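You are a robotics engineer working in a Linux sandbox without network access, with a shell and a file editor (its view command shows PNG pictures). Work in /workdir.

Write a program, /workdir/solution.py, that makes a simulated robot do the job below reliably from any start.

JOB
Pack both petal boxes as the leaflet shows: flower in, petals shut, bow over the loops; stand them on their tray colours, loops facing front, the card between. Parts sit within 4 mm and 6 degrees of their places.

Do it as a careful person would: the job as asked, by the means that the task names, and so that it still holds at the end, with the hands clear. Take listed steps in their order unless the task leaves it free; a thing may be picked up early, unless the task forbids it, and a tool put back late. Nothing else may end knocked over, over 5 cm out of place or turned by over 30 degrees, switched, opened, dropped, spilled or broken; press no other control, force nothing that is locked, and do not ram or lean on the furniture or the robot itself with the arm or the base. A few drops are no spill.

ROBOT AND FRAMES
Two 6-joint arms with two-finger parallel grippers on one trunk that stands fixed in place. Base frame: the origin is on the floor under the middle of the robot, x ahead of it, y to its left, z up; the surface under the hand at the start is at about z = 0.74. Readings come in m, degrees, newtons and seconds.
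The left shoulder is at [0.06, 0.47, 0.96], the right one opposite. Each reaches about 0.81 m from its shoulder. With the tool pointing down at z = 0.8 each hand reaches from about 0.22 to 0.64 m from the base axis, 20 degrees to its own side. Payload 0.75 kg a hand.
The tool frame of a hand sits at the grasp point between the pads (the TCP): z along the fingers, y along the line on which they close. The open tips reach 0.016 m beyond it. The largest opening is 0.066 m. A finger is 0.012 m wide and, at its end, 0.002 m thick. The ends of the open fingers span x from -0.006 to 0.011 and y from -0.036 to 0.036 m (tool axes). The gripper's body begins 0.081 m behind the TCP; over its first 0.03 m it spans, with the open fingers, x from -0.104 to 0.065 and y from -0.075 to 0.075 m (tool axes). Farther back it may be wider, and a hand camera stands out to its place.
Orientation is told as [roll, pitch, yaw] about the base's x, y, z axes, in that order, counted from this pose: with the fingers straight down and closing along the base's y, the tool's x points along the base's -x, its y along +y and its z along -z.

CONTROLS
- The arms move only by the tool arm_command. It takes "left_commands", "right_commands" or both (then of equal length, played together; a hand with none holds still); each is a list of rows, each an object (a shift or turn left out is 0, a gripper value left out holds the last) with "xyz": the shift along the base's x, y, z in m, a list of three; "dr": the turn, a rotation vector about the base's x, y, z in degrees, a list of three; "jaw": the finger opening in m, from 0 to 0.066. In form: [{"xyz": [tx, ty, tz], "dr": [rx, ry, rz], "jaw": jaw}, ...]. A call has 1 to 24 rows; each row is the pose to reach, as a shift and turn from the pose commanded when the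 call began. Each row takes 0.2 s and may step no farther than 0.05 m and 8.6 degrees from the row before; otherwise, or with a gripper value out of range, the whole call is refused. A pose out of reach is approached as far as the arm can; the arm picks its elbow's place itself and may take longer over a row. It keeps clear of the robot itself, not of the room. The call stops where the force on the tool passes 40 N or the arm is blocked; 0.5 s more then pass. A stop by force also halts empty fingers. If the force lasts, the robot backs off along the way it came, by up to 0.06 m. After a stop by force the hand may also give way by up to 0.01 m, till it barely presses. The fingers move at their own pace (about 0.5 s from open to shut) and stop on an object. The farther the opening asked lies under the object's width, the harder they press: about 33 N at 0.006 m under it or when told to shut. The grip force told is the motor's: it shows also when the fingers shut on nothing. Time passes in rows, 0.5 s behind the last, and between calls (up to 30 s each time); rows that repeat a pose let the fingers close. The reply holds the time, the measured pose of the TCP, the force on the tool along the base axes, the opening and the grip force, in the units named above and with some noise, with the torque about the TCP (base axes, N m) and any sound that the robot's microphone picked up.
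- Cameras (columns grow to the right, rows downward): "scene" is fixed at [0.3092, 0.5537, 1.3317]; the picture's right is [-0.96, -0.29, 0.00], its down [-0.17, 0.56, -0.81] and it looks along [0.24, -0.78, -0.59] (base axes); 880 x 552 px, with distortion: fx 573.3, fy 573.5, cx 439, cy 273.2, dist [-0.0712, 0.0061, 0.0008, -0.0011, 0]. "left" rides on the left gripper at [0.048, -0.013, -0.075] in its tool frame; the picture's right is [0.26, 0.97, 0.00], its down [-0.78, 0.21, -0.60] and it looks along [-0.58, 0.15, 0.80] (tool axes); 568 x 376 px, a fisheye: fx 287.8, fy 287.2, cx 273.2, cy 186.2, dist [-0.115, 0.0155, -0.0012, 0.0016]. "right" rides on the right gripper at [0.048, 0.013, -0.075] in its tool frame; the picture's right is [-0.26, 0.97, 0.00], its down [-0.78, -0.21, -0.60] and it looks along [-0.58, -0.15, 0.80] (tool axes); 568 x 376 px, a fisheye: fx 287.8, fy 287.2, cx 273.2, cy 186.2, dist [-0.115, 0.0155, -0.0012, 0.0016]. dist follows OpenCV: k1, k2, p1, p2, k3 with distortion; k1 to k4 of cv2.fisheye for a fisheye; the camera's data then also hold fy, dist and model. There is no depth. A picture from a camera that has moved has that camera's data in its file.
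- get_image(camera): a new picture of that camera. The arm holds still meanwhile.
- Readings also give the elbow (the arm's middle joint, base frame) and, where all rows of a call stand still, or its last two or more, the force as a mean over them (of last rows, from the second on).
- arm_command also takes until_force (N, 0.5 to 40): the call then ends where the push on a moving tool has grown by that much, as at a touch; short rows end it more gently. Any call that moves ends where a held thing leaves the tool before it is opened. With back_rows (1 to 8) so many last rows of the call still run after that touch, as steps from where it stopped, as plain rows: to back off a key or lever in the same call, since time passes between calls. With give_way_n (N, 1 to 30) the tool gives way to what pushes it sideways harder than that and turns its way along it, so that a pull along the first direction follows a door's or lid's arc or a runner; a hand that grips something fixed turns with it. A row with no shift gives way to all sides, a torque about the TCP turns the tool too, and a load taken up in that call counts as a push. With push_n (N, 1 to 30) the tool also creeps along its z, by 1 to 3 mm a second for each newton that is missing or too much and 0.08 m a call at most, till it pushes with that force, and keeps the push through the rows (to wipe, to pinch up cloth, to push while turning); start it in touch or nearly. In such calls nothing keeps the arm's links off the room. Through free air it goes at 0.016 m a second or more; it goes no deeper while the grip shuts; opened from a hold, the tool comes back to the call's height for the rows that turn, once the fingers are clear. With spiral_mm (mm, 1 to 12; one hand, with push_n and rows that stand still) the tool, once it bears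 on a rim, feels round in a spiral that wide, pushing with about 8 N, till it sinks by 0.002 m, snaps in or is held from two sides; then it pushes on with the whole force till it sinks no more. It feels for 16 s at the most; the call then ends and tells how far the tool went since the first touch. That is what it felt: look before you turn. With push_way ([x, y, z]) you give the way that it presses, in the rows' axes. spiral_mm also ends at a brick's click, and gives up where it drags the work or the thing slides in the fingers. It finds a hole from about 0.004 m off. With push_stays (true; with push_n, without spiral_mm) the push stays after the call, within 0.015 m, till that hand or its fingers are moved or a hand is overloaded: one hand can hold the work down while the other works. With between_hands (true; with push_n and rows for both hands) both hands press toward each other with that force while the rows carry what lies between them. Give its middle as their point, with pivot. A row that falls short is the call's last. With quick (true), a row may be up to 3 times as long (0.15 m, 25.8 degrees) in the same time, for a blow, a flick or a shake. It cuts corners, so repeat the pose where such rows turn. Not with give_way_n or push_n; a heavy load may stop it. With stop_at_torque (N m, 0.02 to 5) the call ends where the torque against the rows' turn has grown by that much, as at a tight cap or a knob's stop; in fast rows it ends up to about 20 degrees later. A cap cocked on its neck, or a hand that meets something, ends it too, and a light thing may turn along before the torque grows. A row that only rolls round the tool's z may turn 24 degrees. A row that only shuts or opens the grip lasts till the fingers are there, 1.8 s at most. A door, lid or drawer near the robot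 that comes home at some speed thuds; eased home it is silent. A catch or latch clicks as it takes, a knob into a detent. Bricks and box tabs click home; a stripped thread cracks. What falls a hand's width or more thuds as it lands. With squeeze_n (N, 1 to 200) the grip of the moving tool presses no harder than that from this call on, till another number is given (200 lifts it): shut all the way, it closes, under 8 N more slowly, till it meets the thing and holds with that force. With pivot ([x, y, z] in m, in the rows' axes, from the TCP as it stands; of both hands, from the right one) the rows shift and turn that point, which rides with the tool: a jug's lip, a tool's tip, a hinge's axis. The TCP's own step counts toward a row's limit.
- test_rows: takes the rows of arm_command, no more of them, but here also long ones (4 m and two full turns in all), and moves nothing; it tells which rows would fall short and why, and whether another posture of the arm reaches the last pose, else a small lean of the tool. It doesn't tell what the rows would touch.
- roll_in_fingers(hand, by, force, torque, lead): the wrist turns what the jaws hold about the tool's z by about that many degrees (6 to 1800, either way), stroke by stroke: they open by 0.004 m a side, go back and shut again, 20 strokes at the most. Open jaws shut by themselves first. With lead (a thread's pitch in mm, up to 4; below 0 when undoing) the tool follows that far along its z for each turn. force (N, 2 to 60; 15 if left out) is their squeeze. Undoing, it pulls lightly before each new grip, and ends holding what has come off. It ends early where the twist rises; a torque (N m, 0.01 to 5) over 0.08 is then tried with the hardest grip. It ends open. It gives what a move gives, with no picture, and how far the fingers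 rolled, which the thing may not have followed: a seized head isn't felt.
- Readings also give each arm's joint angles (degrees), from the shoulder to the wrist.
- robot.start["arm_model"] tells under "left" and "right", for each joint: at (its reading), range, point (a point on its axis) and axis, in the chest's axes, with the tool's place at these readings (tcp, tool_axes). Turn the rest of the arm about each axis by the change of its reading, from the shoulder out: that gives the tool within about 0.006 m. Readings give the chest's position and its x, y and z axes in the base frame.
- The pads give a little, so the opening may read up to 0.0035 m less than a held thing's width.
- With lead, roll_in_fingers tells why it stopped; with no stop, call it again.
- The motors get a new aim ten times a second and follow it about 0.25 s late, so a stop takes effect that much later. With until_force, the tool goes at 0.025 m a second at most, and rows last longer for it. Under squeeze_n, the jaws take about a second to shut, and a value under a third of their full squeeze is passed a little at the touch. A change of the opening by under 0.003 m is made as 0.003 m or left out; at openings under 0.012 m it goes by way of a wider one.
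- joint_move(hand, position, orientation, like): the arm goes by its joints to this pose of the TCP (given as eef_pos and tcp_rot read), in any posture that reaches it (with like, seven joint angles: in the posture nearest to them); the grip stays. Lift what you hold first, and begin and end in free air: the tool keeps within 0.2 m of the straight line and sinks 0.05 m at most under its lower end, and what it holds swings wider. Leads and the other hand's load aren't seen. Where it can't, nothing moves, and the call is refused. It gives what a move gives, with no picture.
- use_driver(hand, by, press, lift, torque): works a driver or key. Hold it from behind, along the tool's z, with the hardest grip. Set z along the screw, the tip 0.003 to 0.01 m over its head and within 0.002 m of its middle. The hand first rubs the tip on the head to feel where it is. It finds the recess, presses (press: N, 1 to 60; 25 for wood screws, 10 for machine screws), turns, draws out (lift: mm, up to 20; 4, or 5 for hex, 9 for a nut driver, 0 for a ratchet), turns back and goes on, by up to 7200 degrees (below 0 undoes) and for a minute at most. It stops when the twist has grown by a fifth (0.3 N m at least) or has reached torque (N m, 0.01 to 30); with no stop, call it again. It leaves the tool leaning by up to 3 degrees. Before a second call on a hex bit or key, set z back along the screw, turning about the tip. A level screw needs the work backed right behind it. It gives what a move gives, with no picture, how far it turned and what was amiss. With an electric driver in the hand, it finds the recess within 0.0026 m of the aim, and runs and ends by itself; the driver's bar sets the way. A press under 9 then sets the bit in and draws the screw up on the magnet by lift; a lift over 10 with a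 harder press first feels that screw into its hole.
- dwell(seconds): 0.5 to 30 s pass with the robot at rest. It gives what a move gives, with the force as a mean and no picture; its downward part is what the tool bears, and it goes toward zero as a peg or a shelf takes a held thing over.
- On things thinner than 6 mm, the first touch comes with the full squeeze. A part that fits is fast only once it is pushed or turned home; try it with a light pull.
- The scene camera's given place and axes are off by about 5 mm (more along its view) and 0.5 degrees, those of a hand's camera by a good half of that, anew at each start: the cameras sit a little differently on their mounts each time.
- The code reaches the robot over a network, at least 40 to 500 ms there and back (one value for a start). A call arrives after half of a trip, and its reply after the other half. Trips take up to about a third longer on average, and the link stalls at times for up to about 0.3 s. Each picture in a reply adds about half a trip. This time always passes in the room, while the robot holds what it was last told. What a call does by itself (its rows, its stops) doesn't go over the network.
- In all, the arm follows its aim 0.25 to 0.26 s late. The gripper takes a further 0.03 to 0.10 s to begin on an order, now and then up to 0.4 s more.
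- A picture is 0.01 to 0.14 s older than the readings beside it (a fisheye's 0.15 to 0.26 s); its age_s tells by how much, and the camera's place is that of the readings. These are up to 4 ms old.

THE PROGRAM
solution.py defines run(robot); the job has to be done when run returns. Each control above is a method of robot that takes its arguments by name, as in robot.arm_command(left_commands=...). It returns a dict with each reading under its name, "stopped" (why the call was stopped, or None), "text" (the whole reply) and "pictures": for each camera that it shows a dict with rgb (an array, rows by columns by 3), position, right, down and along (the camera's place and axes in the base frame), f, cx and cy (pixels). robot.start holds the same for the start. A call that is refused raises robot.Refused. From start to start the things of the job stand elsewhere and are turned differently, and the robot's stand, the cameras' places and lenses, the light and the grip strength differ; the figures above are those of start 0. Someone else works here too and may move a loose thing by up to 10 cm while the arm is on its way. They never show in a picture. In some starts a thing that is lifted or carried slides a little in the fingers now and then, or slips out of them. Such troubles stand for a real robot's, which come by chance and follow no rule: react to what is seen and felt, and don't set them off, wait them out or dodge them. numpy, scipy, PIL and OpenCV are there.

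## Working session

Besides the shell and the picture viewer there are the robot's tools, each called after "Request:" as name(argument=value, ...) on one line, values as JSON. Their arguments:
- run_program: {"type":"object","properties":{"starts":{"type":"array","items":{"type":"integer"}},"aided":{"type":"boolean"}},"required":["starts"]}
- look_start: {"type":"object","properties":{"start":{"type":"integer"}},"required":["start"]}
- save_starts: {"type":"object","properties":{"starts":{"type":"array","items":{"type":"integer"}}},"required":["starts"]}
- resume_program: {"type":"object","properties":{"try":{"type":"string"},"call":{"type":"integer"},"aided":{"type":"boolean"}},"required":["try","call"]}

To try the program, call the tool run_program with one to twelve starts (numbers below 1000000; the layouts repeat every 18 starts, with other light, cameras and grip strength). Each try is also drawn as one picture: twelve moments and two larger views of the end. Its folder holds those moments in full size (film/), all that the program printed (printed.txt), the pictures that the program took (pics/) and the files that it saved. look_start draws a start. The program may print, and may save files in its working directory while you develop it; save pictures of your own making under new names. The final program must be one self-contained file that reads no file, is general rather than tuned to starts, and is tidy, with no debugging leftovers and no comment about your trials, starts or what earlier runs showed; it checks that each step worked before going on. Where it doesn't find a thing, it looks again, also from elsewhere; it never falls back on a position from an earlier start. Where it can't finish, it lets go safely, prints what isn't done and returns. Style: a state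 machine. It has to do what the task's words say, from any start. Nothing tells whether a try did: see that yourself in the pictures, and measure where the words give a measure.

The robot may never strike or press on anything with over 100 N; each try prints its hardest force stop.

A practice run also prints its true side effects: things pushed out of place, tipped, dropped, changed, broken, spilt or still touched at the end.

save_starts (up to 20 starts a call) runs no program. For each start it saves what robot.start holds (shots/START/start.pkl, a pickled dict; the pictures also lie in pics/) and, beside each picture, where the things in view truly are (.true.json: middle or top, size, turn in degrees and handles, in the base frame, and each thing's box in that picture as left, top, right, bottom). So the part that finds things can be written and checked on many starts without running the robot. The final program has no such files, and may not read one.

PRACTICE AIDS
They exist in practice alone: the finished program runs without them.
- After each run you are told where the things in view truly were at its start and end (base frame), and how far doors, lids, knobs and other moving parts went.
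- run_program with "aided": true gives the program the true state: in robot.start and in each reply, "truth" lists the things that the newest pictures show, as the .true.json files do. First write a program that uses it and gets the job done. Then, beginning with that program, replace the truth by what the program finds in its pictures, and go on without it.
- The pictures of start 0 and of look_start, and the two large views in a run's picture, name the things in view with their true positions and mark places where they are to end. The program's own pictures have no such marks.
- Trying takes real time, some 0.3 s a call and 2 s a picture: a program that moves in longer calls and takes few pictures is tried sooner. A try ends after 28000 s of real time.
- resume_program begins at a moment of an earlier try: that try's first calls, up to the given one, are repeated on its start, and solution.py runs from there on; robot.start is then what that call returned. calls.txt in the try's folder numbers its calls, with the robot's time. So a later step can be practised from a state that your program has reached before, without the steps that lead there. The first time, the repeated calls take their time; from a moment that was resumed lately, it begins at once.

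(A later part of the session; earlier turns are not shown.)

```bash
cd /workdir && wc -l src/*.py && cat src/d_job.py | head -420
```

```text
   300 src/a_core.py
   727 src/b_vision.py
   363 src/c_moves.py
   575 src/d_job.py
    87 src/e_run.py
  2052 total


# ---------------------------------------------------------------- the job

FLOWER_OF = {"green": "rose", "pink": "peony"}
BENCH = np.array([0.33, 0.0, TABLE])     # here both hands can point straight down into the tray
RESTING = 0.016                          # height of an open box's floor as it rests on a pocket's rim
ABOVE, PINCH, BOW_SEAT = 0.105, 0.022, 0.058     # heights over a box's floor: fingers to look and to pinch, the bow
ROCKING = [0.001, 0.001, 0.0005, 1, 0.5, 0.5, 4, 4, 4, 4]        # how much it may have shifted there since it was seen
WEDGED, PLAY = 4.0, 9.7                  # a box's twist when it is wedged in its pocket; what both side petals then gape together
NEARLY_SHUT, SHUT = 7.0, 5.5             # the most that a side petal may gape during the work, and at its end


def from_rectangle(points, where, half):
    """The level distances of points from a rectangle in a frame."""
    return np.linalg.norm(np.maximum(np.abs((points - where[0]) @ where[1])[:, :2] - half, 0), axis=1)


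def side_profile(angle):
    """Distances from the box's middle, and heights, along a side petal."""
    origin, axes = petal_frame(0, angle)
    return (origin + SIDE_EDGE @ axes.T).T[::2]


def petal_tips(box):
    return [side_profile(angle)[0, -1] for angle in box[[7, 9]]]


def pocket_under(box):
    """The middle of the floor of the pocket against whose walls a box's petals lean."""
    out = (POCKET_RIM - POCKET_FLOOR) * np.sin(np.radians(box[6:]))
    return np.r_[box[:2], TABLE + POCKET_FLOOR] + Rz(box[3]) @ np.r_[out[:2] - out[2:], 0] / 2


def nearest(goals, to):
    return min(goals, key=lambda goal: np.abs(goal[1][1] - to[1]).sum())[1]


class Packer(Hands):
    """The steps of the job; each checks its own outcome and raises Trouble where it is amiss."""

    def __init__(self, robot):
        super().__init__(robot)
        self.robot = robot
        self.tray_fetched = False
        self.bows = {}              # the bow that sits on each box
        self.wedged = set()         # the boxes whose pockets keep them shut
        self.surveys = 0

    # ------------------------------------------------------------ looking

    def missing(self, names=THINGS):
        return [name for name in names if self.eyes.sightings[name] < 2]

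    def take_in(self, view):
        for name in THINGS:
            if name in self.eyes.loose:
                self.eyes.sight(view, name)
        if self.eyes.sightings["card"] and "card" in self.eyes.loose:
            card = self.world["card"]
            self.holder = np.r_[card[:2], TABLE], Rz(card[3])

    def wake(self):
        start = self.robot.start["pictures"]
        for hand in SIDE:
            self.eyes.view(hand, start[hand])
        self.take_in(self.eyes.view("scene", start["scene"]))
        for hand in SIDE:
            self.arms.jump(hand, postures(hand, *raised(self.rest_pose(hand), 0.025))[0])

    def survey(self):
        """Look over the table, each time from other places; after the first time only until nothing is missing."""
        self.take_in(self.eyes.view("scene"))
        lower, aside = 0.03 * (self.surveys % 3), 20 * (self.surveys % 2)
        for hand, side in SIDE.items():
            for x, y, yaw, tilt in ((0.26, 0.12, 15, 0), (0.38, 0.15, 60, 15), (0.5, 0.28, -15, 0), (0.52, 0.36, 105, 0)):
                if self.missing() or not self.surveys:
                    self.travel(hand, at_tip([x, -y * side, TABLE + 0.26 - lower], pointing((yaw - aside) * side, tilt)))
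                    self.take_in(self.eyes.view(hand))
        self.surveys += 1
        if self.missing(THINGS if self.tray_fetched else ("green box", "pink box", "tray", "card")):
            raise Trouble("not found: " + ", ".join(self.missing()))

    # ------------------------------------------------------------ making room

    def bench(self):
        """The tray's frame while it is worked on."""
        return BENCH, Rz(90 * np.sign(wrap(self.world["tray"][3])))

    def lane(self, start, end):
        """Frames along which the tray slides clear of the card's holder."""
        holder = placed(HOLDER, *self.holder)[1]
        lanes = []
        for corner in ((start[0] + end[0]) / 2, np.r_[start[0][0], end[0][1:]], np.r_[end[0][0], start[0][1:]]):
            middle = corner, turn(turn_of(end[1] @ start[1].T) / 2) @ start[1]
            frames = [start] + between(start, middle, 0.012, 2) + between(middle, end, 0.012, 2)
            lanes.append((min(0.015, *(from_rectangle(holder, where, TRAY_HALF).min() for where in frames)), frames))
        return max(lanes, key=lambda lane: lane[0])[1]

    def room_left(self, points):
        """How far points stay from the places that the tray and the open boxes on it need."""
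        lane = [] if self.tray_fetched else self.lane(frame(self.world["tray"]), self.bench())[::2]
        return np.min([from_rectangle(points, self.bench(), half) for half in ((0.19, 0.04), (0.14, 0.075))]
                      + [from_rectangle(points, where, TRAY_HALF) for where in lane], 0)

    def pocket(self, colour, z=0.0):
        p, R = frame(self.world["tray"])
        return p + R @ [POCKET_AT[colour], 0, z]

    def side_of(self, colour):
        """1 where this colour's pocket lies to the left on the bench, -1 to the right."""
        return np.sign(self.bench()[1][1, 0] * POCKET_AT[colour])

    def bow_of(self, colour):
        spare = [name for name in BOWS if name not in self.bows.values()]
        return self.bows.get(colour) or max(spare, key=lambda name: self.world[name][1] * self.side_of(colour))

    def free_spots(self, name, toward, in_lane=False):
        """Goals on the table for a thing, the cheaper the nearer to a point."""
        kind, now = kind_of(name), self.world[name]
        others = cKDTree(self.obstacles(name)[:, :2])
        own = self.points(name, lying(name)[0])[::7]
        middles = np.array([[x, y, TABLE] for x in np.arange(0.25, 0.56, 0.025) for y in np.arange(-0.425, 0.43, 0.025)])
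        away = np.linalg.norm(middles[:, :2] - toward, axis=1)
        goals = []
        for yaw in range(0, 180, 45 if kind == "box" else 180):
            outlines = (middles[:, None] + own @ Rz(yaw).T) * [1, 1, 0]
            apart = others.query(outlines[..., :2])[0].min(1)
            free = (apart > 0.018) & (np.abs(outlines[..., 1]).max(1) < 0.465) & (outlines[..., 0].min(1) > STAND_FRONT + 0.008)
            if in_lane:
                free &= away < np.linalg.norm(now[:2] - toward) - 0.05
            else:
                free &= self.room_left(outlines.reshape(-1, 3)).reshape(len(middles), -1).min(1) > 0.024
            costs = 12 * away + 60 * np.maximum(0, 0.045 - apart)
            turns = (yaw, yaw + 180) if kind == "box" else now[3] + np.arange(0, 360, 45)
            goals += [(cost, (middle, Rz(a))) for cost, middle in zip(costs[free], middles[free]) for a in turns]
        return goals

    def set_aside(self, name, goals, *hosts):
        transfer = self.reach_for(name, goals, *hosts)
        self.close_on(name, transfer)
        self.carry(transfer.goal)
        self.go(transfer.hand, raised(self.pose_for(transfer.goal), 0.001), step=0.01)
        self.let_go([0.005, 0.005, 0.0003, 4, 0.2, 0.2, 4])
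        self.lay_flat(name)
        if not self.look(transfer.hand, name):
            self.eyes.fallen.add(name)
            self.eyes.lose(name)
            raise Trouble(f"the {name} is not where it was put")

    def lay_flat(self, name):
        """Believe a thing to lie on the table, about where it is thought to be."""
        values, spread = lying(name)
        values[[0, 1, 3]], spread[:2] = self.world[name][[0, 1, 3]], 0.006
        self.world.put(name, values, spread * np.r_[1, 1, 1, 0.5, 1, 1, [2] * (len(values) - 6)])
        self.eyes.loose.add(name)
        self.eyes.fallen.discard(name)

    def ways_to_clear(self, blocking, bays):
        """Moves that make way, as (thing, goals, the most it may cost), the most useful first."""
        boxes = [name for name in blocking if kind_of(name) == "box"]
        small = [name for name in bays if kind_of(name) != "box" and self.eyes.sightings[name]]
        for name in boxes:
            yield name, self.free_spots(name, bays[name]), 6
        for box in boxes:
            for name in small:
                if np.linalg.norm(self.world[name][:2] - bays[box]) < 0.11:
                    yield name, [goal for goal in self.free_spots(name, bays[box] * 1.3)
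                                 if np.linalg.norm(goal[1][0][:2] - bays[box]) > 0.135], 12
            yield box, self.free_spots(box, bays[box], in_lane=True), 12
        for name in blocking:
            yield name, self.free_spots(name, bays[name]), np.inf

    def bay(self, colour):
        """About where things wait for the arm that packs this box."""
        return np.array([0.3, 0.3 * self.side_of(colour)])

    def bays(self):
        return {name: self.bay(colour) for colour, flower in FLOWER_OF.items()
                for name in (colour + " box", flower, self.bow_of(colour)) if name in self.eyes.loose}

    def blocking(self):
        """The things that lie on the table in the tray's way."""
        tray = frame(self.world["tray"])
        return [name for name in THINGS if name in self.bays() and self.eyes.sightings[name]
                and from_rectangle(self.world[name][None, :3], tray, TRAY_HALF)[0] > 0 and self.room_left(self.points(name)).min() < 0.012]

    def on_bench(self):
        p, R = frame(self.world["tray"])
        return np.linalg.norm(p - BENCH) < 0.02 and abs(turn_of(R @ self.bench()[1].T)[2]) < 8

    def clear(self):
        """Move the things that lie in the tray's way."""
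        if all(colour + " box" in self.eyes.loose for colour in POCKET_AT):
            self.tray_fetched = self.on_bench()
        for _ in range(14):
            for name, goals, limit in self.ways_to_clear(self.blocking(), self.bays()):
                transfer = self.plan(name, goals)
                if transfer and transfer.cost < limit:
                    self.set_aside(name, goals)
                    break
            else:
                break
        if self.blocking():
            raise Trouble("cannot clear away: " + ", ".join(self.blocking()))
        if self.missing():
            raise Trouble("not found: " + ", ".join(self.missing()))

    def fetch_tray(self):
        """Open the fingers into the corners of a pocket and slide the tray to the bench."""
        if self.tray_fetched:
            return
        self.take_in(self.eyes.view("scene"))
        transfer = self.reach_for("tray", [(0, self.bench())])
        if self.blocking():
            raise Trouble("in the tray's way: " + ", ".join(self.blocking()))
        hand, start = transfer.hand, frame(self.world["tray"])
        self.close_on("tray", transfer)
        self.go(hand, *[self.pose_for(where) for where in self.lane(start, transfer.goal)], free=False)
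        self.let_go([0.005, 0.005, 0.0003, 3, 0.2, 0.2])
        self.lay_flat("tray")
        if not self.look(hand, "tray"):
            self.eyes.lose("tray")
            raise Trouble("the tray is not where it was slid")
        if not self.on_bench():
            raise Trouble("the tray did not come along")
        self.tray_fetched = True

    # ------------------------------------------------------------ the flowers

    def within_reach(self, name, goals, colour):
        """Hand a thing over by way of the table where no arm takes it to its goal with ease."""
        transfer = self.plan(name, goals, colour + " box")
        if name in self.eyes.loose and (transfer is None or transfer.cost > 7):
            self.set_aside(name, self.free_spots(name, self.bay(colour)), colour + " box")

    def set_out(self, colour):
        """Rest the open box on its pocket, with the loops along the tray."""
        name = colour + " box"

        def goals():
            return [(0, (self.pocket(colour, RESTING), Rz(self.world["tray"][3] + a))) for a in (0, 180)]
        self.within_reach(name, goals(), colour)
        for _ in range(4):
            transfer = self.reach_for(name, goals())
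            hand = transfer.hand
            self.close_on(name, transfer)
            self.carry(transfer.goal)
            before = self.pocket(colour)
            self.look(hand, "tray")
            if np.linalg.norm(self.pocket(colour) - before) > 0.02:
                raise Trouble("the tray has been moved")
            place = self.pose_for(nearest(goals(), transfer.goal))
            self.hover(hand, raised(place, 0.03))
            self.go(hand, raised(place, 0.002), step=0.008)
            self.let_go([0.003, 0.003, 0.0007, 3, 2, 2, 9])
            if name not in self.look(hand, name, "tray"):
                self.eyes.lose(name)
                raise Trouble(f"the {name} is not on its pocket")
            box = self.world[name]
            if (np.linalg.norm((box[:3] - self.pocket(colour))[:2]) < 0.0035 and np.hypot(*box[4:6]) < 5
                    and abs(wrap(box[3] - self.world["tray"][3], 180)) < 4):
                return self.eyes.loose.discard("tray")
        raise Trouble(f"the {name} does not sit square on its pocket")

    def flower(self, colour):
        """Stand the flower in the middle of the box."""
        name, box = FLOWER_OF[colour], colour + " box"

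        def goals():
            return [(0, (self.world[box][:3] + UP * 0.001, Rz(self.world[name][3] + a))) for a in range(0, 360, 30)]
        self.within_reach(name, goals(), colour)
        for _ in range(4):
            transfer = self.reach_for(name, goals(), box)
            hand = transfer.hand
            self.close_on(name, transfer)
            self.carry(transfer.goal)
            self.world.loosen(box, ROCKING)
            self.check_held(box)
            place = self.pose_for((self.world[box][:3] + UP * 0.001, transfer.goal[1]))
            self.hover(hand, raised(place, 0.01))
            self.go(hand, place, step=0.005)
            self.let_go([0.003, 0.003, 0.001, 0.1, 0.1, 0.1])
            self.world.loosen(box, ROCKING)
            if len(self.look(hand, box, name)) < 2:
                raise Trouble(f"the {name} does not show in its box")
            if np.linalg.norm(self.world[name][:2] - self.world[box][:2]) < 0.002:
                return self.packed.add(name)
        raise Trouble(f"the {name} does not stand in the middle of its box")

    # ------------------------------------------------------------ the petals

    def hand_of(self, colour):
        return "left" if self.side_of(colour) > 0 else "right"

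    def faces_front(self, colour):
        return abs(wrap(self.world[colour + " box"][3] - self.world["tray"][3], 180)) > 45

    def twist_of(self, colour):
        """How far a box is from square with its pocket."""
        return wrap(self.world[colour + " box"][3] - self.world["tray"][3], 90)

    def tool_over(self, colour, twist=None):
        """Tool axes that close on a box's side petals and leave room for the other hand."""
        yaw = self.world[colour + " box"][3] + (0 if twist is None else twist - self.twist_of(colour))
        wish = 0 if self.faces_front(colour) else 90 * self.side_of(colour)
        return pointing(wish + wrap(yaw - wish, 180), 0)

    def see_box(self, hand, colour):
        name = colour + " box"
        self.world.loosen(name, [0.001, 0.001, 0.0003, 1.5, 0, 0, 4, 4, 4, 4])
        if not self.look(hand, name):
            raise Trouble(f"the {name} does not show on the tray")

    def over_box(self, colour, alone=True):
        """Bring its hand over a box and look at it from there."""
        name, hand = colour + " box", self.hand_of(colour)
        for _ in range(3):
            place = self.world[name][:3]
            self.travel(hand, at_tip(place + UP * ABOVE, self.tool_over(colour)), alone=alone)
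            self.see_box(hand, colour)
            if np.linalg.norm(self.world[name][:3] - place) < 0.008:
                return hand
        raise Trouble(f"the {name} does not stay in place")

    def sink(self, colour):
        """Press the box down into its pocket, whose rim raises the petals."""
        name, height = colour + " box", FLOWERS[FLOWER_OF[colour]][0][..., 2].max()
        hand = self.over_box(colour)
        for deeper in (0, 0.002, 0.004, 0.006):
            box = self.world[name]
            R, floor = self.tool_over(colour) @ Ry(3), np.r_[box[:2], TABLE + POCKET_FLOOR]
            self.arms.jaw(hand, 0)
            self.go(hand, at_tip(box[:3] + UP * (height + 0.008), R), step=0.012)
            self.go(hand, *[at_tip(floor + UP * (height - deeper), R)] * 2, step=0.002, free=False)
            self.go(hand, at_tip(floor + UP * ABOVE, R), (*at_tip(floor + UP * ABOVE, R), OPEN), step=0.012)
            self.expect(name, (floor + UP * 0.002, Rz(box[3])), [0.002, 0.002, 0.0015, 2, 1.5, 1.5, 7], [17] * 4)
            self.see_box(hand, colour)
            if sum(petal_tips(self.world[name])) < OPEN - 0.004:
                return
        raise Trouble(f"the {name}'s petals stay too wide for the fingers")

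    def straddle(self, *colours):
        """Slide the fingers down the outside of the boxes' side petals."""
        radii, heights = side_profile(9)
        paths, goals = {}, {}
        for colour in colours:
            box, hand, R = self.world[colour + " box"], self.hand_of(colour), self.tool_over(colour)
            tips, floor = petal_tips(box), pocket_under(box)
            between_tips = box[:3] + Rz(box[3]) @ [0, (tips[0] - tips[1]) / 2, 0]
            narrowest = OPEN if colour in self.wedged else 0.055
            paths[hand] = [at_tip(between_tips + UP * z, R) for z in (0.09, 0.078, 0.066, 0.066, 0.052)] + [
                (*at_tip(floor + UP * z, R), np.clip(2 * np.interp(z, heights, radii) + 0.003, narrowest, OPEN))
                for z in np.arange(0.052, PINCH, -0.004)]
            goals[hand] = at_tip(floor + UP * PINCH, R)
            self.expect(colour + " box", (floor, Rz(box[3])), [0.001] * 3 + [1] * 4, [0] * 4)
        self.together(paths, free=False, squeeze_n=5)
        self.together({hand: [goal, goal] for hand, goal in goals.items()})
        self.arms.settle(goals)

    def pinch(self, *colours):
        """Press the side petals shut."""
        hands, grip = [self.hand_of(colour) for colour in colours], GRIPS["shut box"]
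        self.wedged -= set(colours)
        self.arms.jaws(hands, 0, squeeze_n=grip.squeeze)
        for hand in hands:
            if not grip.widths[0] < self.arms[hand].width < grip.widths[1]:
                self.arms.jaws(hands, OPEN, 2)
                raise Trouble(f"the {hand} hand's grip on its box is {self.arms[hand].width * 1000:.0f} mm wide")

    def rise(self, *colours):
        """Draw the open fingers up from round the boxes."""
        self.together({self.hand_of(colour): [raised(self.arms[self.hand_of(colour)].pose, z) for z in np.linspace(0, ABOVE - PINCH, 7)]
                       for colour in colours}, squeeze_n=200)

    def twist(self, angles, **options):
        """Turn both hands about their boxes, against each other so that the tray stays, to these angles from square."""
        self.together({self.hand_of(colour): [at_tip(self.world[colour + " box"][:3] + UP * PINCH,
                                                     self.tool_over(colour, angle * self.side_of(colour))) for angle in angles]
                       for colour in POCKET_AT}, **options)

    def wedge(self, squeeze, back):
        """Twist the pinched boxes until their pockets' walls keep all petals shut, and ease the fingers off."""
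        self.twist((WEDGED, 7, 10, 10), free=False, squeeze_n=squeeze)
        self.arms.nudge(5, {hand: [-back] * 2 for hand in SIDE})
        self.arms.jaws(SIDE, 0, 2, squeeze_n=1.5)
        self.arms.jaws(SIDE, OPEN, 2)
        self.wedged = set(POCKET_AT)
        for colour in POCKET_AT:
            box = self.world[colour + " box"]
            self.expect(colour + " box", (box[:3], Rz(box[3] + WEDGED * self.side_of(colour) - self.twist_of(colour))), [0.001] * 3 + [1] * 4)

    def side_petals(self, colour):
        """Measure the side petals' angles of a box that stands between its hand's fingers."""
        name, view = colour + " box", self.eyes.view(self.hand_of(colour))
        box = gauge(view, self.world.camera(view), colour, self.world[name])
        if box is None or box[7] + box[9] < PLAY - 1:
            return np.full(2, np.inf)
        self.expect(name, (np.r_[box[:2], TABLE + POCKET_FLOOR], Rz(box[3])), [0.001, 0.001, 0.0003, 1, 0.2, 0.2, 1], box[6:])
        return box[[7, 9]]

    def gape(self):
        """The widest angle of a side petal; the boxes also tell where the tray has crept."""
        widest = max(self.side_petals(colour).max() for colour in POCKET_AT)
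        green, pink = (pocket_under(self.world[colour + " box"]) for colour in POCKET_AT)
        self.expect("tray", (np.r_[(green + pink)[:2] / 2, TABLE], Rz(heading(pink - green))), [0.002, 0.002, 0.0003, 1, 0.2, 0.2])
        return widest

    def shut(self, limit=NEARLY_SHUT):
        """Press the side petals shut, then the loop petals; again and again until none gapes by more than the limit."""
        for colour in sorted(POCKET_AT, key=lambda colour: abs(self.arms[self.hand_of(colour)].pose[0][1])):
            self.over_box(colour, alone=False)
        self.straddle(*POCKET_AT)
        widest = self.gape() if len(self.wedged) == 2 else np.inf
        for squeeze, back in ((20, 3), (10, 0)) * 3:
            if widest <= limit:
                break
            if self.wedged:
                self.twist([WEDGED] * 3)
            self.pinch(*POCKET_AT)
```

```bash
cd /workdir && cat src/d_job.py | tail -n +421
```

```text
            self.wedge(squeeze, back)
            widest = self.gape()
        self.rise(*POCKET_AT)
        if widest > limit:
            raise Trouble("the petals do not stay shut")

    def tighten(self):
        self.shut(SHUT)

    # ------------------------------------------------------------ bows, places and card

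    def seat_of_bow(self, colour, yaw=0):
        box = self.world[colour + " box"]
        return box[:3] + UP * BOW_SEAT, Rz(box[3] + yaw)

    def slide_in(self, goal, height, deeper, step):
        """Lower the held thing straight into a frame from a height; gives whether it went in, else it is raised again."""
        hand, place = self.holding.hand, self.pose_for(goal)
        width = self.arms[hand].width
        self.go(hand, raised(place, height + 0.007))
        self.hover(hand, raised(place, height))
        self.go(hand, *[raised(place, -deeper)] * 2, step=step, free=False)
        if self.arms[hand].pose[0][2] < place[0][2] + 0.005 and abs(self.arms[hand].width - width) < 0.002:
            return True
        self.go(hand, raised(place, height + 0.007), step=0.01, free=False)
        return False

    def bow(self, colour):
        """Slide a bow down over both loops."""
        name, box = self.bow_of(colour), colour + " box"

        def goals():
            return [(0, self.seat_of_bow(colour, a)) for a in (0, 180)]
        self.within_reach(name, goals(), colour)
        transfer = self.reach_for(name, goals(), box)
        hand = transfer.hand
        self.close_on(name, transfer)
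        self.carry(transfer.goal)
        p, R = self.arms[hand].pose
        for back in (0.03, 0.045, 0.015):
            self.go(hand, (p - back * R[:, 0] * [1, 1, 0], R))
            if self.check_held(box) and self.slide_in(nearest(goals(), transfer.goal), 0.033, 0.002, 0.004):
                break
        else:
            raise Trouble(f"the bow does not slide over the {box}'s loops")
        self.let_go([0.002, 0.002, 0.002, 3, 3, 3])
        if name not in self.look(hand, box, name) or np.linalg.norm(self.world[name][:3] - self.seat_of_bow(colour)[0]) > 0.005:
            raise Trouble(f"the bow does not sit on the {box}")
        self.packed.add(name)
        self.bows[colour] = name

    def stand(self, colour):
        """Lift the box out of its pocket and stand it there with the loops facing front."""
        name, hand = colour + " box", self.over_box(colour)
        if self.faces_front(colour):
            return
        self.straddle(colour)
        self.pinch(colour)
        self.hold(hand, name, GRIPS["shut box"])
        floor, yaw = self.world[name][:3], self.world[name][3] - self.twist_of(colour)
        turned = yaw - 90 * self.side_of(colour)
        self.go(hand, *[self.pose_for((floor + UP * z, Rz(a))) for z, a in ((0, yaw), (0.021, yaw), (0.021, yaw), (0.021, turned))],
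                step=0.007)
        for _ in range(3):
            self.check_held()
            if self.slide_in((floor, Rz(turned)), 0.019, 0.001, 0.003):
                break
        else:
            raise Trouble(f"the {name} does not go into its pocket")
        self.holding = None
        self.arms.jaw(hand, OPEN, 2)
        self.rise(colour)
        self.expect(name, (floor, Rz(turned)), [0.002, 0.002, 0.0003, 1.5, 0.2, 0.2, 1], [0, 15, 0, 15])
        self.see_box(hand, colour)

    def card(self):
        """Stand the card in the tray's slot, turned until its ends touch both walls, which then keep it upright."""
        def goal(turned=0):
            tray, yaw = self.world["tray"], self.world["card"][3]
            return tray[:3] + UP * POCKET_FLOOR, Rz(yaw + wrap(tray[3] - yaw, 180) + turned)
        transfer = self.reach_for("card", [(0, goal())])
        hand = transfer.hand
        self.close_on("card", transfer)
        self.carry(transfer.goal)
        p, R = raised(self.pose_for(transfer.goal), 0.035)
        for back in (0, -0.012, 0.006, -0.006, 0.012, 0):
            self.go(hand, (p - R[:, 1] * HAND_CAMERA[hand][0][1] - back * R[:, 0] * [1, 1, 0], R))
            self.touch_down(TABLE + TRAY_TOP)
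            if not self.check_held("tray"):
                continue
            above = raised(self.pose_for(goal()), 0.016)
            self.go(hand, raised(above, 0.007))
            self.hover(hand, above)
            self.feel_down(hand, above, 0.017)
            if self.held_frame()[0][2] < TABLE + POCKET_FLOOR + 0.004:
                break
            self.go(hand, raised(above, 0.007), step=0.01, free=False)
        else:
            raise Trouble("the card does not go into its slot")
        self.go(hand, *[self.pose_for((self.held_frame()[0], goal(4)[1]))] * 2, free=False)
        self.arms.jaw(hand, 0, 2, squeeze_n=1.5)
        self.let_go([0.002, 0.002, 0.002, 2, 3, 3])

    def card_lean(self):
        """Look along the card from above; gives by how much it leans."""
        hand, (middle, axes) = self.hand_of("pink"), frame(self.world["tray"])
        p, R = at_tip(middle + UP * 0.096, pointing(-90 * SIDE[hand] + wrap(heading(axes[:, 0]) - 90, 180), 0))
        self.travel(hand, (p - R[:, 1] * HAND_CAMERA[hand][0][1], R))
        view, fits = self.eyes.view(hand), []
        for lean in (-8, -4, 0, 4, 8):
            leant = axes @ turn([lean, 0, 0])
            self.expect("card", (middle + UP * POCKET_RIM - leant[:, 2] * (POCKET_RIM - POCKET_FLOOR), leant),
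                        [0.002, 0.002, 0.0005, 1.5, 3, 3], [TRAY_TOP - POCKET_FLOOR])
            fits.append(self.world.fit(view, "card", self.world["card"], (12, 8, 5, 3, 3)))
        best = max(fits, key=lambda fit: fit.fitting * fit.in_sight)
        if best.fitting < 0.55 or best.in_sight < 0.5:
            raise Trouble("the card does not stand in its slot")
        self.eyes.accept("card", best)
        return abs(np.degrees(np.arcsin(frame(self.world["card"])[1][:, 2] @ axes[:, 1])))

    def upright(self):
        """Set the card anew while it leans; gives whether it had to be touched."""
        for touches in range(3):
            if self.card_lean() < 4.8:
                return touches > 0
            self.card()
        raise Trouble("the card does not stay upright")

    # ------------------------------------------------------------ after a trouble

    def put_back(self):
        """Set a thing that is still held down where it was taken; one that has slipped out is to be sought."""
        (hand, name, grip, _), held = self.holding, self.still_held()
        if held and name != "tray":
            self.carry(self.taken_from)
            self.go(hand, self.pose_for(self.taken_from), step=0.005, free=False)
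        self.let_go([0.005, 0.005, 0.001, 4, 2, 2, 6])
        if grip is GRIPS["shut box"]:
            self.expect(name, (self.taken_from[0], Rz(self.world[name][3])), [0.003, 0.003, 0.001, 6, 1, 1, 6], [0, 15, 0, 15])
        elif not held:
            self.eyes.lose(name)
        elif self.taken_from[0][2] < TABLE + 0.003:
            self.lay_flat(name)

    def let_all_go(self):
        """Empty both hands and take them out of the way."""
        if self.holding:
            self.put_back()
        for hand in SIDE:
            pose = self.arms[hand].pose
            if tip_of(pose)[2] < TABLE + 0.11:
                self.go(hand, drawn_back(pose, TABLE + 0.11 - tip_of(pose)[2]), step=0.012, free=False)
            self.arms.jaw(hand, OPEN, squeeze_n=200)
        for hand in SIDE:
            self.park(hand)
```

```bash
cd /workdir && cat src/e_run.py && cat dev/w.py && cat dev/x.py && cat dev/all.py && cat mk.sh
```

```text
# ---------------------------------------------------------------- the state machine

class State(Enum):
    WAKE = "cameras calibrated"
    SURVEY = "parts found"
    CLEAR = "room made for the tray"
    FETCH_TRAY = "tray within reach of both hands"
    SET_OUT = "{} box set out"
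    FLOWER = "flower in the {} box"
    SINK = "{} box's petals raised"
    SHUT = "petals shut"
    BOW = "bow over the {} box's loops"
    STAND = "{} box on its colour, loops facing front"
    RESHUT = "petals shut after the turn"
    CARD = "card between the boxes"
    UPRIGHT = "card upright"
    TIGHTEN = "petals shut at the end"
    CHECK = "last check"
    RECOVER = "hands emptied after a trouble"
    FINISH = "hands clear"
    END = ""


Task = namedtuple("Task", "state colour", defaults=[None])
PLAN = [Task(State.WAKE), Task(State.SURVEY), Task(State.CLEAR), Task(State.FETCH_TRAY),
        *[Task(state, colour) for colour in POCKET_AT for state in (State.SET_OUT, State.FLOWER, State.SINK)],
        Task(State.SHUT),
        *[Task(state, colour) for state in (State.BOW, State.STAND) for colour in POCKET_AT],
        Task(State.RESHUT), Task(State.CARD), Task(State.UPRIGHT), Task(State.TIGHTEN), Task(State.CHECK)]
TRIES = 5       # how often one task may fail before the job is given up


class Job:
    """Goes from task to task of the plan; a trouble leads by way of RECOVER back to the first that is not done."""

    def __init__(self, robot):
        self.packer = packer = Packer(robot)
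        self.amiss = (Trouble, robot.Refused)
        self.task, self.done, self.failures = PLAN[0], set(), Counter()
        self.actions = {
            State.WAKE: packer.wake, State.SURVEY: packer.survey, State.CLEAR: packer.clear,
            State.FETCH_TRAY: packer.fetch_tray, State.SET_OUT: packer.set_out, State.FLOWER: packer.flower,
            State.SINK: packer.sink, State.SHUT: packer.shut, State.BOW: packer.bow, State.STAND: packer.stand,
            State.RESHUT: packer.shut, State.CARD: packer.card, State.UPRIGHT: packer.upright,
            State.TIGHTEN: packer.tighten, State.CHECK: self.check, State.RECOVER: self.recover,
            State.FINISH: packer.let_all_go}

    def check(self):
        """Touching the card eases the petals, so they are then tightened and checked once more."""
        if self.packer.upright():
            self.done.discard(Task(State.TIGHTEN))
            raise Trouble("the card had leant over")

    def recover(self):
        """Things may have moved, and a bow only goes over loops that are still together."""
        if self.left_to_do()[0].state is State.BOW:
            self.done.discard(Task(State.SHUT))
        self.done -= {Task(State.SURVEY), Task(State.CLEAR), Task(State.FETCH_TRAY)}
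        self.packer.let_all_go()

    def left_to_do(self):
        return [task for task in PLAN if task not in self.done]

    def step(self):
        task = self.task
        try:
            self.actions[task.state](*filter(None, [task.colour]))
        except self.amiss as trouble:
            print(f"{task.state.name}: {trouble}")
            self.failures[task] += 1
            if self.failures[task] < TRIES:
                self.task = task if task.state is State.FINISH else Task(State.RECOVER)
            else:
                self.task = Task(State.END if task.state is State.FINISH else State.FINISH)
        else:
            self.done.add(task)
            self.task = Task(State.END) if task.state is State.FINISH else (self.left_to_do() or [Task(State.FINISH)])[0]


def run(robot):
    job = Job(robot)
    while job.task.state is not State.END:
        job.step()
    undone = [task.state.value.format(task.colour) for task in job.left_to_do()]
    print("Not done: " + "; ".join(undone) if undone else "Both boxes are packed and on the tray, the card between them.")
def rec(p,tag):
    t=TRUTH['wooden favour tray']; out=[]
    for c in POCKET_AT:
        a=petals_as(c,0); h=p.hand_of(c); b=TRUTH[c+' favour box']
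        out.append('%s d%+.1f s%.1f h%s f%s'%(c[0],(a[1]-a[3])/2,a[1]+a[3],np.round((tip_of(p.arms[h].pose)[:2]-H0[h])*1e3,1).tolist(),np.round(np.subtract(TRUTH[TN[FLOWER_OF[c]]]['centre'],b['centre'])[:2]*1e3).astype(int).tolist()))
    note('W',tag,*out,'tray',t['centre'][:2],t['yaw'])
H0={}
def ready(p):
    for colour in sorted(POCKET_AT, key=lambda colour: abs(p.arms[p.hand_of(colour)].pose[0][1])): p.over_box(colour, alone=False)
    p.straddle(*POCKET_AT); p.gape(); centre(p)
    for h in SIDE: H0[h]=tip_of(p.arms[h].pose)[:2]
def centre(p):
    goals={p.hand_of(c):at_tip(p.world[c+' box'][:3]+UP*PINCH,p.tool_over(c,WEDGED*p.side_of(c))) for c in POCKET_AT}
    p.together({h:[g,g] for h,g in goals.items()}); p.arms.settle(goals,0.0004); neutral(p)
def neutral(p): p.arms.play({h:[(p.arms[h].q+p.arms[h].offset,None)]*2 for h in SIDE},free=False)
def shift(p,d): p.arms.send({h:[(p.arms[h].command[0]+[0,d[h]/1e3,0],p.arms[h].command[1],None)] for h in SIDE})
def cyc(p,sq=20,tw=6,back=3,ease=1.5,hold=1):
    A=p.arms; A.jaws(SIDE,0,squeeze_n=6); A.jaws(SIDE,0,squeeze_n=sq)
    A.nudge(5,{h:[tw/2,tw]+[tw]*hold for h in SIDE})
    if back: A.nudge(5,{h:[-back]*2 for h in SIDE})
    if ease: A.jaws(SIDE,0,2,squeeze_n=ease)
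    A.jaws(SIDE,OPEN,2); A.nudge(5,{h:[back-tw]*2 for h in SIDE})


# ---- development harness
import pickle,traceback,time,sys
np.set_printoptions(precision=2,suppress=True,linewidth=200)
LOG=[]; TRUTH={}; MISS=[]
TN={'green box':'green favour box','pink box':'pink favour box','tray':'wooden favour tray','rose':'yellow wax rose','peony':'purple wax peony','card':'greeting card'}
def _truth(r):
    bows=[t for t in r.get('truth',[]) or [] if t['name']=='ribbon bow']
    for t in r.get('truth',[]) or []:
        if t['name']!='ribbon bow': TRUTH[t['name']]=t
    if len(bows)==2: TRUTH['bow0'],TRUTH['bow1']=bows
    elif bows:
        t=bows[0]; ks=[k for k in TRUTH if k.startswith('bow')]; d=[np.linalg.norm(np.array(TRUTH[k]['centre'])-t['centre']) for k in ks]
        TRUTH[ks[int(np.argmin(d))] if len(ks)==2 or (d and min(d)<0.01) else 'bow%d'%len(ks)]=t
class Spy:
    def __init__(s,robot):
        s.r=robot; s.start=robot.start; s.Refused=robot.Refused; s.last=robot.start; s.n=0; _truth(robot.start); s.p=None
        LOG.append(('start',{k:v for k,v in robot.start.items() if k!='text'}))
    def __getattr__(s,name):
        f=getattr(s.r,name)
        def call(**kw):
            r=f(**kw); s.n+=1; _truth(r)
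            if name=='get_image':
                pic=dict(r['pictures'][kw['camera']]); pic['rgb']=cv2.imencode('.jpg',pic['rgb'],[1,97,cv2.IMWRITE_JPEG_SAMPLING_FACTOR,cv2.IMWRITE_JPEG_SAMPLING_FACTOR_444])[1]
                w=s.p.world; LOG.append(('pic',kw['camera'],'c%d %s'%(s.n,sys._getframe(2).f_code.co_name),pic,{k:v for k,v in s.last.items() if k not in('pictures','text','truth')},dict(TRUTH),(dict(w.at),w.x.copy(),w.P.copy(),dict(s.p.eyes.sightings),set(s.p.eyes.loose),s.p.holding and tuple(s.p.holding[:2])+(tuple(s.p.holding[2]),s.p.holding[3]))))
            elif 'left_eef_pos' in r:
                s.last=r; LOG.append(('move',{k:v for k,v in r.items() if k not in('pictures','text')},name,kw,s.n))
                extra={k:v for k,v in r.items() if k not in s.start and 'allow a turn' not in k and 'mean force' not in k and k not in('truth','stopped')}
                if extra or r['stopped']: note('  call',s.n,'stopped',r['stopped'],extra)
            return r
        return call
def note(*a): print(*a,file=open('notes.txt','a'))
def tru(n,near=None):
    ts=[t for k,t in TRUTH.items() if k==TN.get(n) or n.endswith('bow') and k.startswith('bow')]
    return None if not ts else ts[0] if near is None else min(ts,key=lambda t:np.linalg.norm(near[:2]-t['centre'][:2]))
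def petals(col):
    x=TRUTH[col+' favour box']; out=[None]*4
    for n in ('left','right','front loop','back loop'):
        t=TRUTH.get(f'{col} box {n} petal')
        if t: out[int(round((heading(np.subtract(t['pivot'],x['centre']))-x['yaw'])/90))%4]=t['now']
    return out
def tinfo(n,v):
    t=tru(n,v)
    if t is None: return ''
    return 'true %s yaw %.1f tilt %.1f %s'%(np.round(np.multiply(t['centre'],1e3)).astype(int),t['yaw'],t.get('tilt',0),petals(n.split()[0]) if 'box' in n else '')
def watch(p):
    spy=p.robot; spy.p=p; acc=p.eyes.accept; fit=p.world.fit
    def fit2(view,name,start,reaches):
        f=fit(view,name,start,reaches); v=f.x[p.world.at[name]]
        if sys._getframe(2).f_code.co_name!='take_in' and sys._getframe(3).f_code.co_name!='take_in':
            note(f'  c{spy.n} {view.camera[0]} {name}: fit {f.fitting*100:.0f} sight {f.in_sight*100:.0f} sur {f.surprise:.0f}',np.round(np.r_[v[:3]*1e3,v[3:]],1),tinfo(name,v))
        return f
    p.world.fit=fit2
    play=p.arms.play
    def play2(plans,free=True,**o):
        r=play(plans,free,**o)
        for h,pl in plans.items(): MISS.append((spy.n,h,free,len(pl),tip_of(p.arms[h].pose)-tip_of(forward(h,pl[-1][0])),p.arms[h].q+p.arms[h].offset-pl[-1][0]))
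        return r
    p.arms.play=play2
JOB=[None]
def dump(p,tag):
    d={k:v for k,v in p.__dict__.items() if k not in('robot','arms','eyes','world','last_view','holding')}
    j=JOB[0]; enc=lambda t:(t.state.name,t.colour)
    pickle.dump((d,p.world.at,p.world.x,p.world.P,p.eyes.sightings,p.eyes.loose,p.eyes.wood,{h:(a.command,a.learnt) for h,a in p.arms.arm.items()},dict(TRUTH),p.robot.n,(enc(j.task),[enc(t) for t in j.done]),p.eyes.fallen),open('s%d.pkl'%p.robot.n,'wb'))
    note('== call',p.robot.n,'t %.0f'%p.robot.last['time_s'],'real %.0f'%(time.time()-T0),tag)
def undump(p,fn):
    D=pickle.load(open(fn,'rb'))
    d,p.world.at,p.world.x,p.world.P,p.eyes.sightings,p.eyes.loose,p.eyes.wood,A,T,p.robot.n=D[:10]; p.__dict__.update(d); p.holding=None
    TRUTH.update(T); p.eyes.uncalibrated=set(); p.eyes.fallen=D[11] if len(D)>11 else set()
    for h in A: p.arms[h].command,p.arms[h].learnt=A[h]; p.arms[h].offset=p.world.offset(h)
    if len(D)>10: dec=lambda t:Task(State[t[0]],t[1]); JOB[0].task=dec(D[10][0]); JOB[0].done=set(map(dec,D[10][1]))
T0=time.time(); _print=print
def print(*a,**k):
    _print(*a,**k)
    if 'file' not in k: note('!!',*a)
def verdict():
    try:
        t=TRUTH['wooden favour tray']; R=Rz(t['yaw']); rel=lambda x,o:np.round((np.subtract(x['centre'],o)@R)[:2]*1e3).astype(int).tolist()
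        out=['tray %s %d'%(t['centre'][:2],t['yaw'])]
        for c,f in FLOWER_OF.items():
            b=TRUTH[c+' favour box']; fl=TRUTH[TN[f]]; bw=tru('bow',np.array(b['centre']))
            out.append('%s %s z%d yaw %d tilt %d %s fl %s z%d t%d bow %s z%d y%d t%d'%(c[0],rel(b,t['centre']+R@[POCKET_AT[c],0,0]),b['centre'][2]*1e3-740,wrap(b['yaw']-t['yaw']-90,180),b['tilt'],petals(c),rel(fl,b['centre']),round((fl['centre'][2]-b['centre'][2])*1e3),fl['tilt'],rel(bw,b['centre']),round((bw['centre'][2]-b['centre'][2])*1e3),wrap(bw['yaw']-b['yaw'],180),bw['tilt']))
        k=TRUTH['greeting card']; out.append('card %s z%d y%d t%d'%(rel(k,t['centre']),round(k['centre'][2]*1e3-740),wrap(k['yaw']-t['yaw'],180),k['tilt']))
        return ' | '.join(out)
    except Exception as e: return repr(e)
def drive(p,until=None,most=5):
    j=JOB[0]
    while j.task.state is not State.END and j.task!=until and sum(j.failures.values())<most:
        t=j.task; j.step(); dump(p,'%s %s -> %s'%(t.state.name,t.colour or '',j.task.state.name))
    p.eyes.view('scene'); note('END',verdict())
def run(robot):
    JOB[0]=Job(Spy(robot)); p=JOB[0].packer; watch(p)
    try: main(p)
    except Exception: note(traceback.format_exc()); _print(traceback.format_exc()[-400:])
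    finally: pickle.dump(LOG,open('log.pkl','wb')); pickle.dump(MISS,open('miss.pkl','wb'))
def peek(p,tag,cam='scene'):
    if cam: p.eyes.view(cam)
    t=TRUTH['wooden favour tray']
    note(tag,'t %.0f'%p.robot.last['time_s'],'tray',t['centre'][:2],t['yaw'],*[(c[0],TRUTH[c+' favour box']['yaw'],petals(c)) for c in ('green','pink')])
def petals_as(col,yaw):
    x=TRUTH[col+' favour box']; out=[None]*4
    for n in ('left','right','front loop','back loop'):
        t=TRUTH.get(f'{col} box {n} petal')
        if t: out[int(round((heading(np.subtract(t['pivot'],x['centre']))-yaw)/90))%4]=t['now']
    return out
_sp=Packer.side_petals
def _sp2(p,colour):
    r=_sp(p,colour); v=p.world[colour+' box']; h=p.hand_of(colour)
    if TRUTH:
        t=TRUTH['wooden favour tray']; b=TRUTH[colour+' favour box']
        note('  G c%d t%.0f'%(p.robot.n,p.robot.last['time_s']),colour[0],np.round(r,1),'true',petals_as(colour,v[3]),'yaw',b['yaw'],'%.1f'%v[3],'tray',t['centre'][:2],t['yaw'],'hand',np.round(p.arms[h].pose[0]*1e3,1),'card',TRUTH.get('greeting card',{}).get('tilt'),'fl',np.round(np.subtract(TRUTH[TN[FLOWER_OF[colour]]]['centre'],b['centre'])[:2]*1e3))
    else: note('  G c%d'%p.robot.n,colour[0],np.round(r,1))
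    return r
Packer.side_petals=_sp2
def main(p): drive(p)
#!/bin/bash
# ./mk.sh dev/eN.py -> experiment ; ./mk.sh -> final
cd /workdir
if [ -n "$1" ]; then cat src/*.py dev/x.py "$@" > solution.py; else cat src/*.py > solution.py; fi
python3 -c "import ast;ast.parse(open('solution.py').read())"
```

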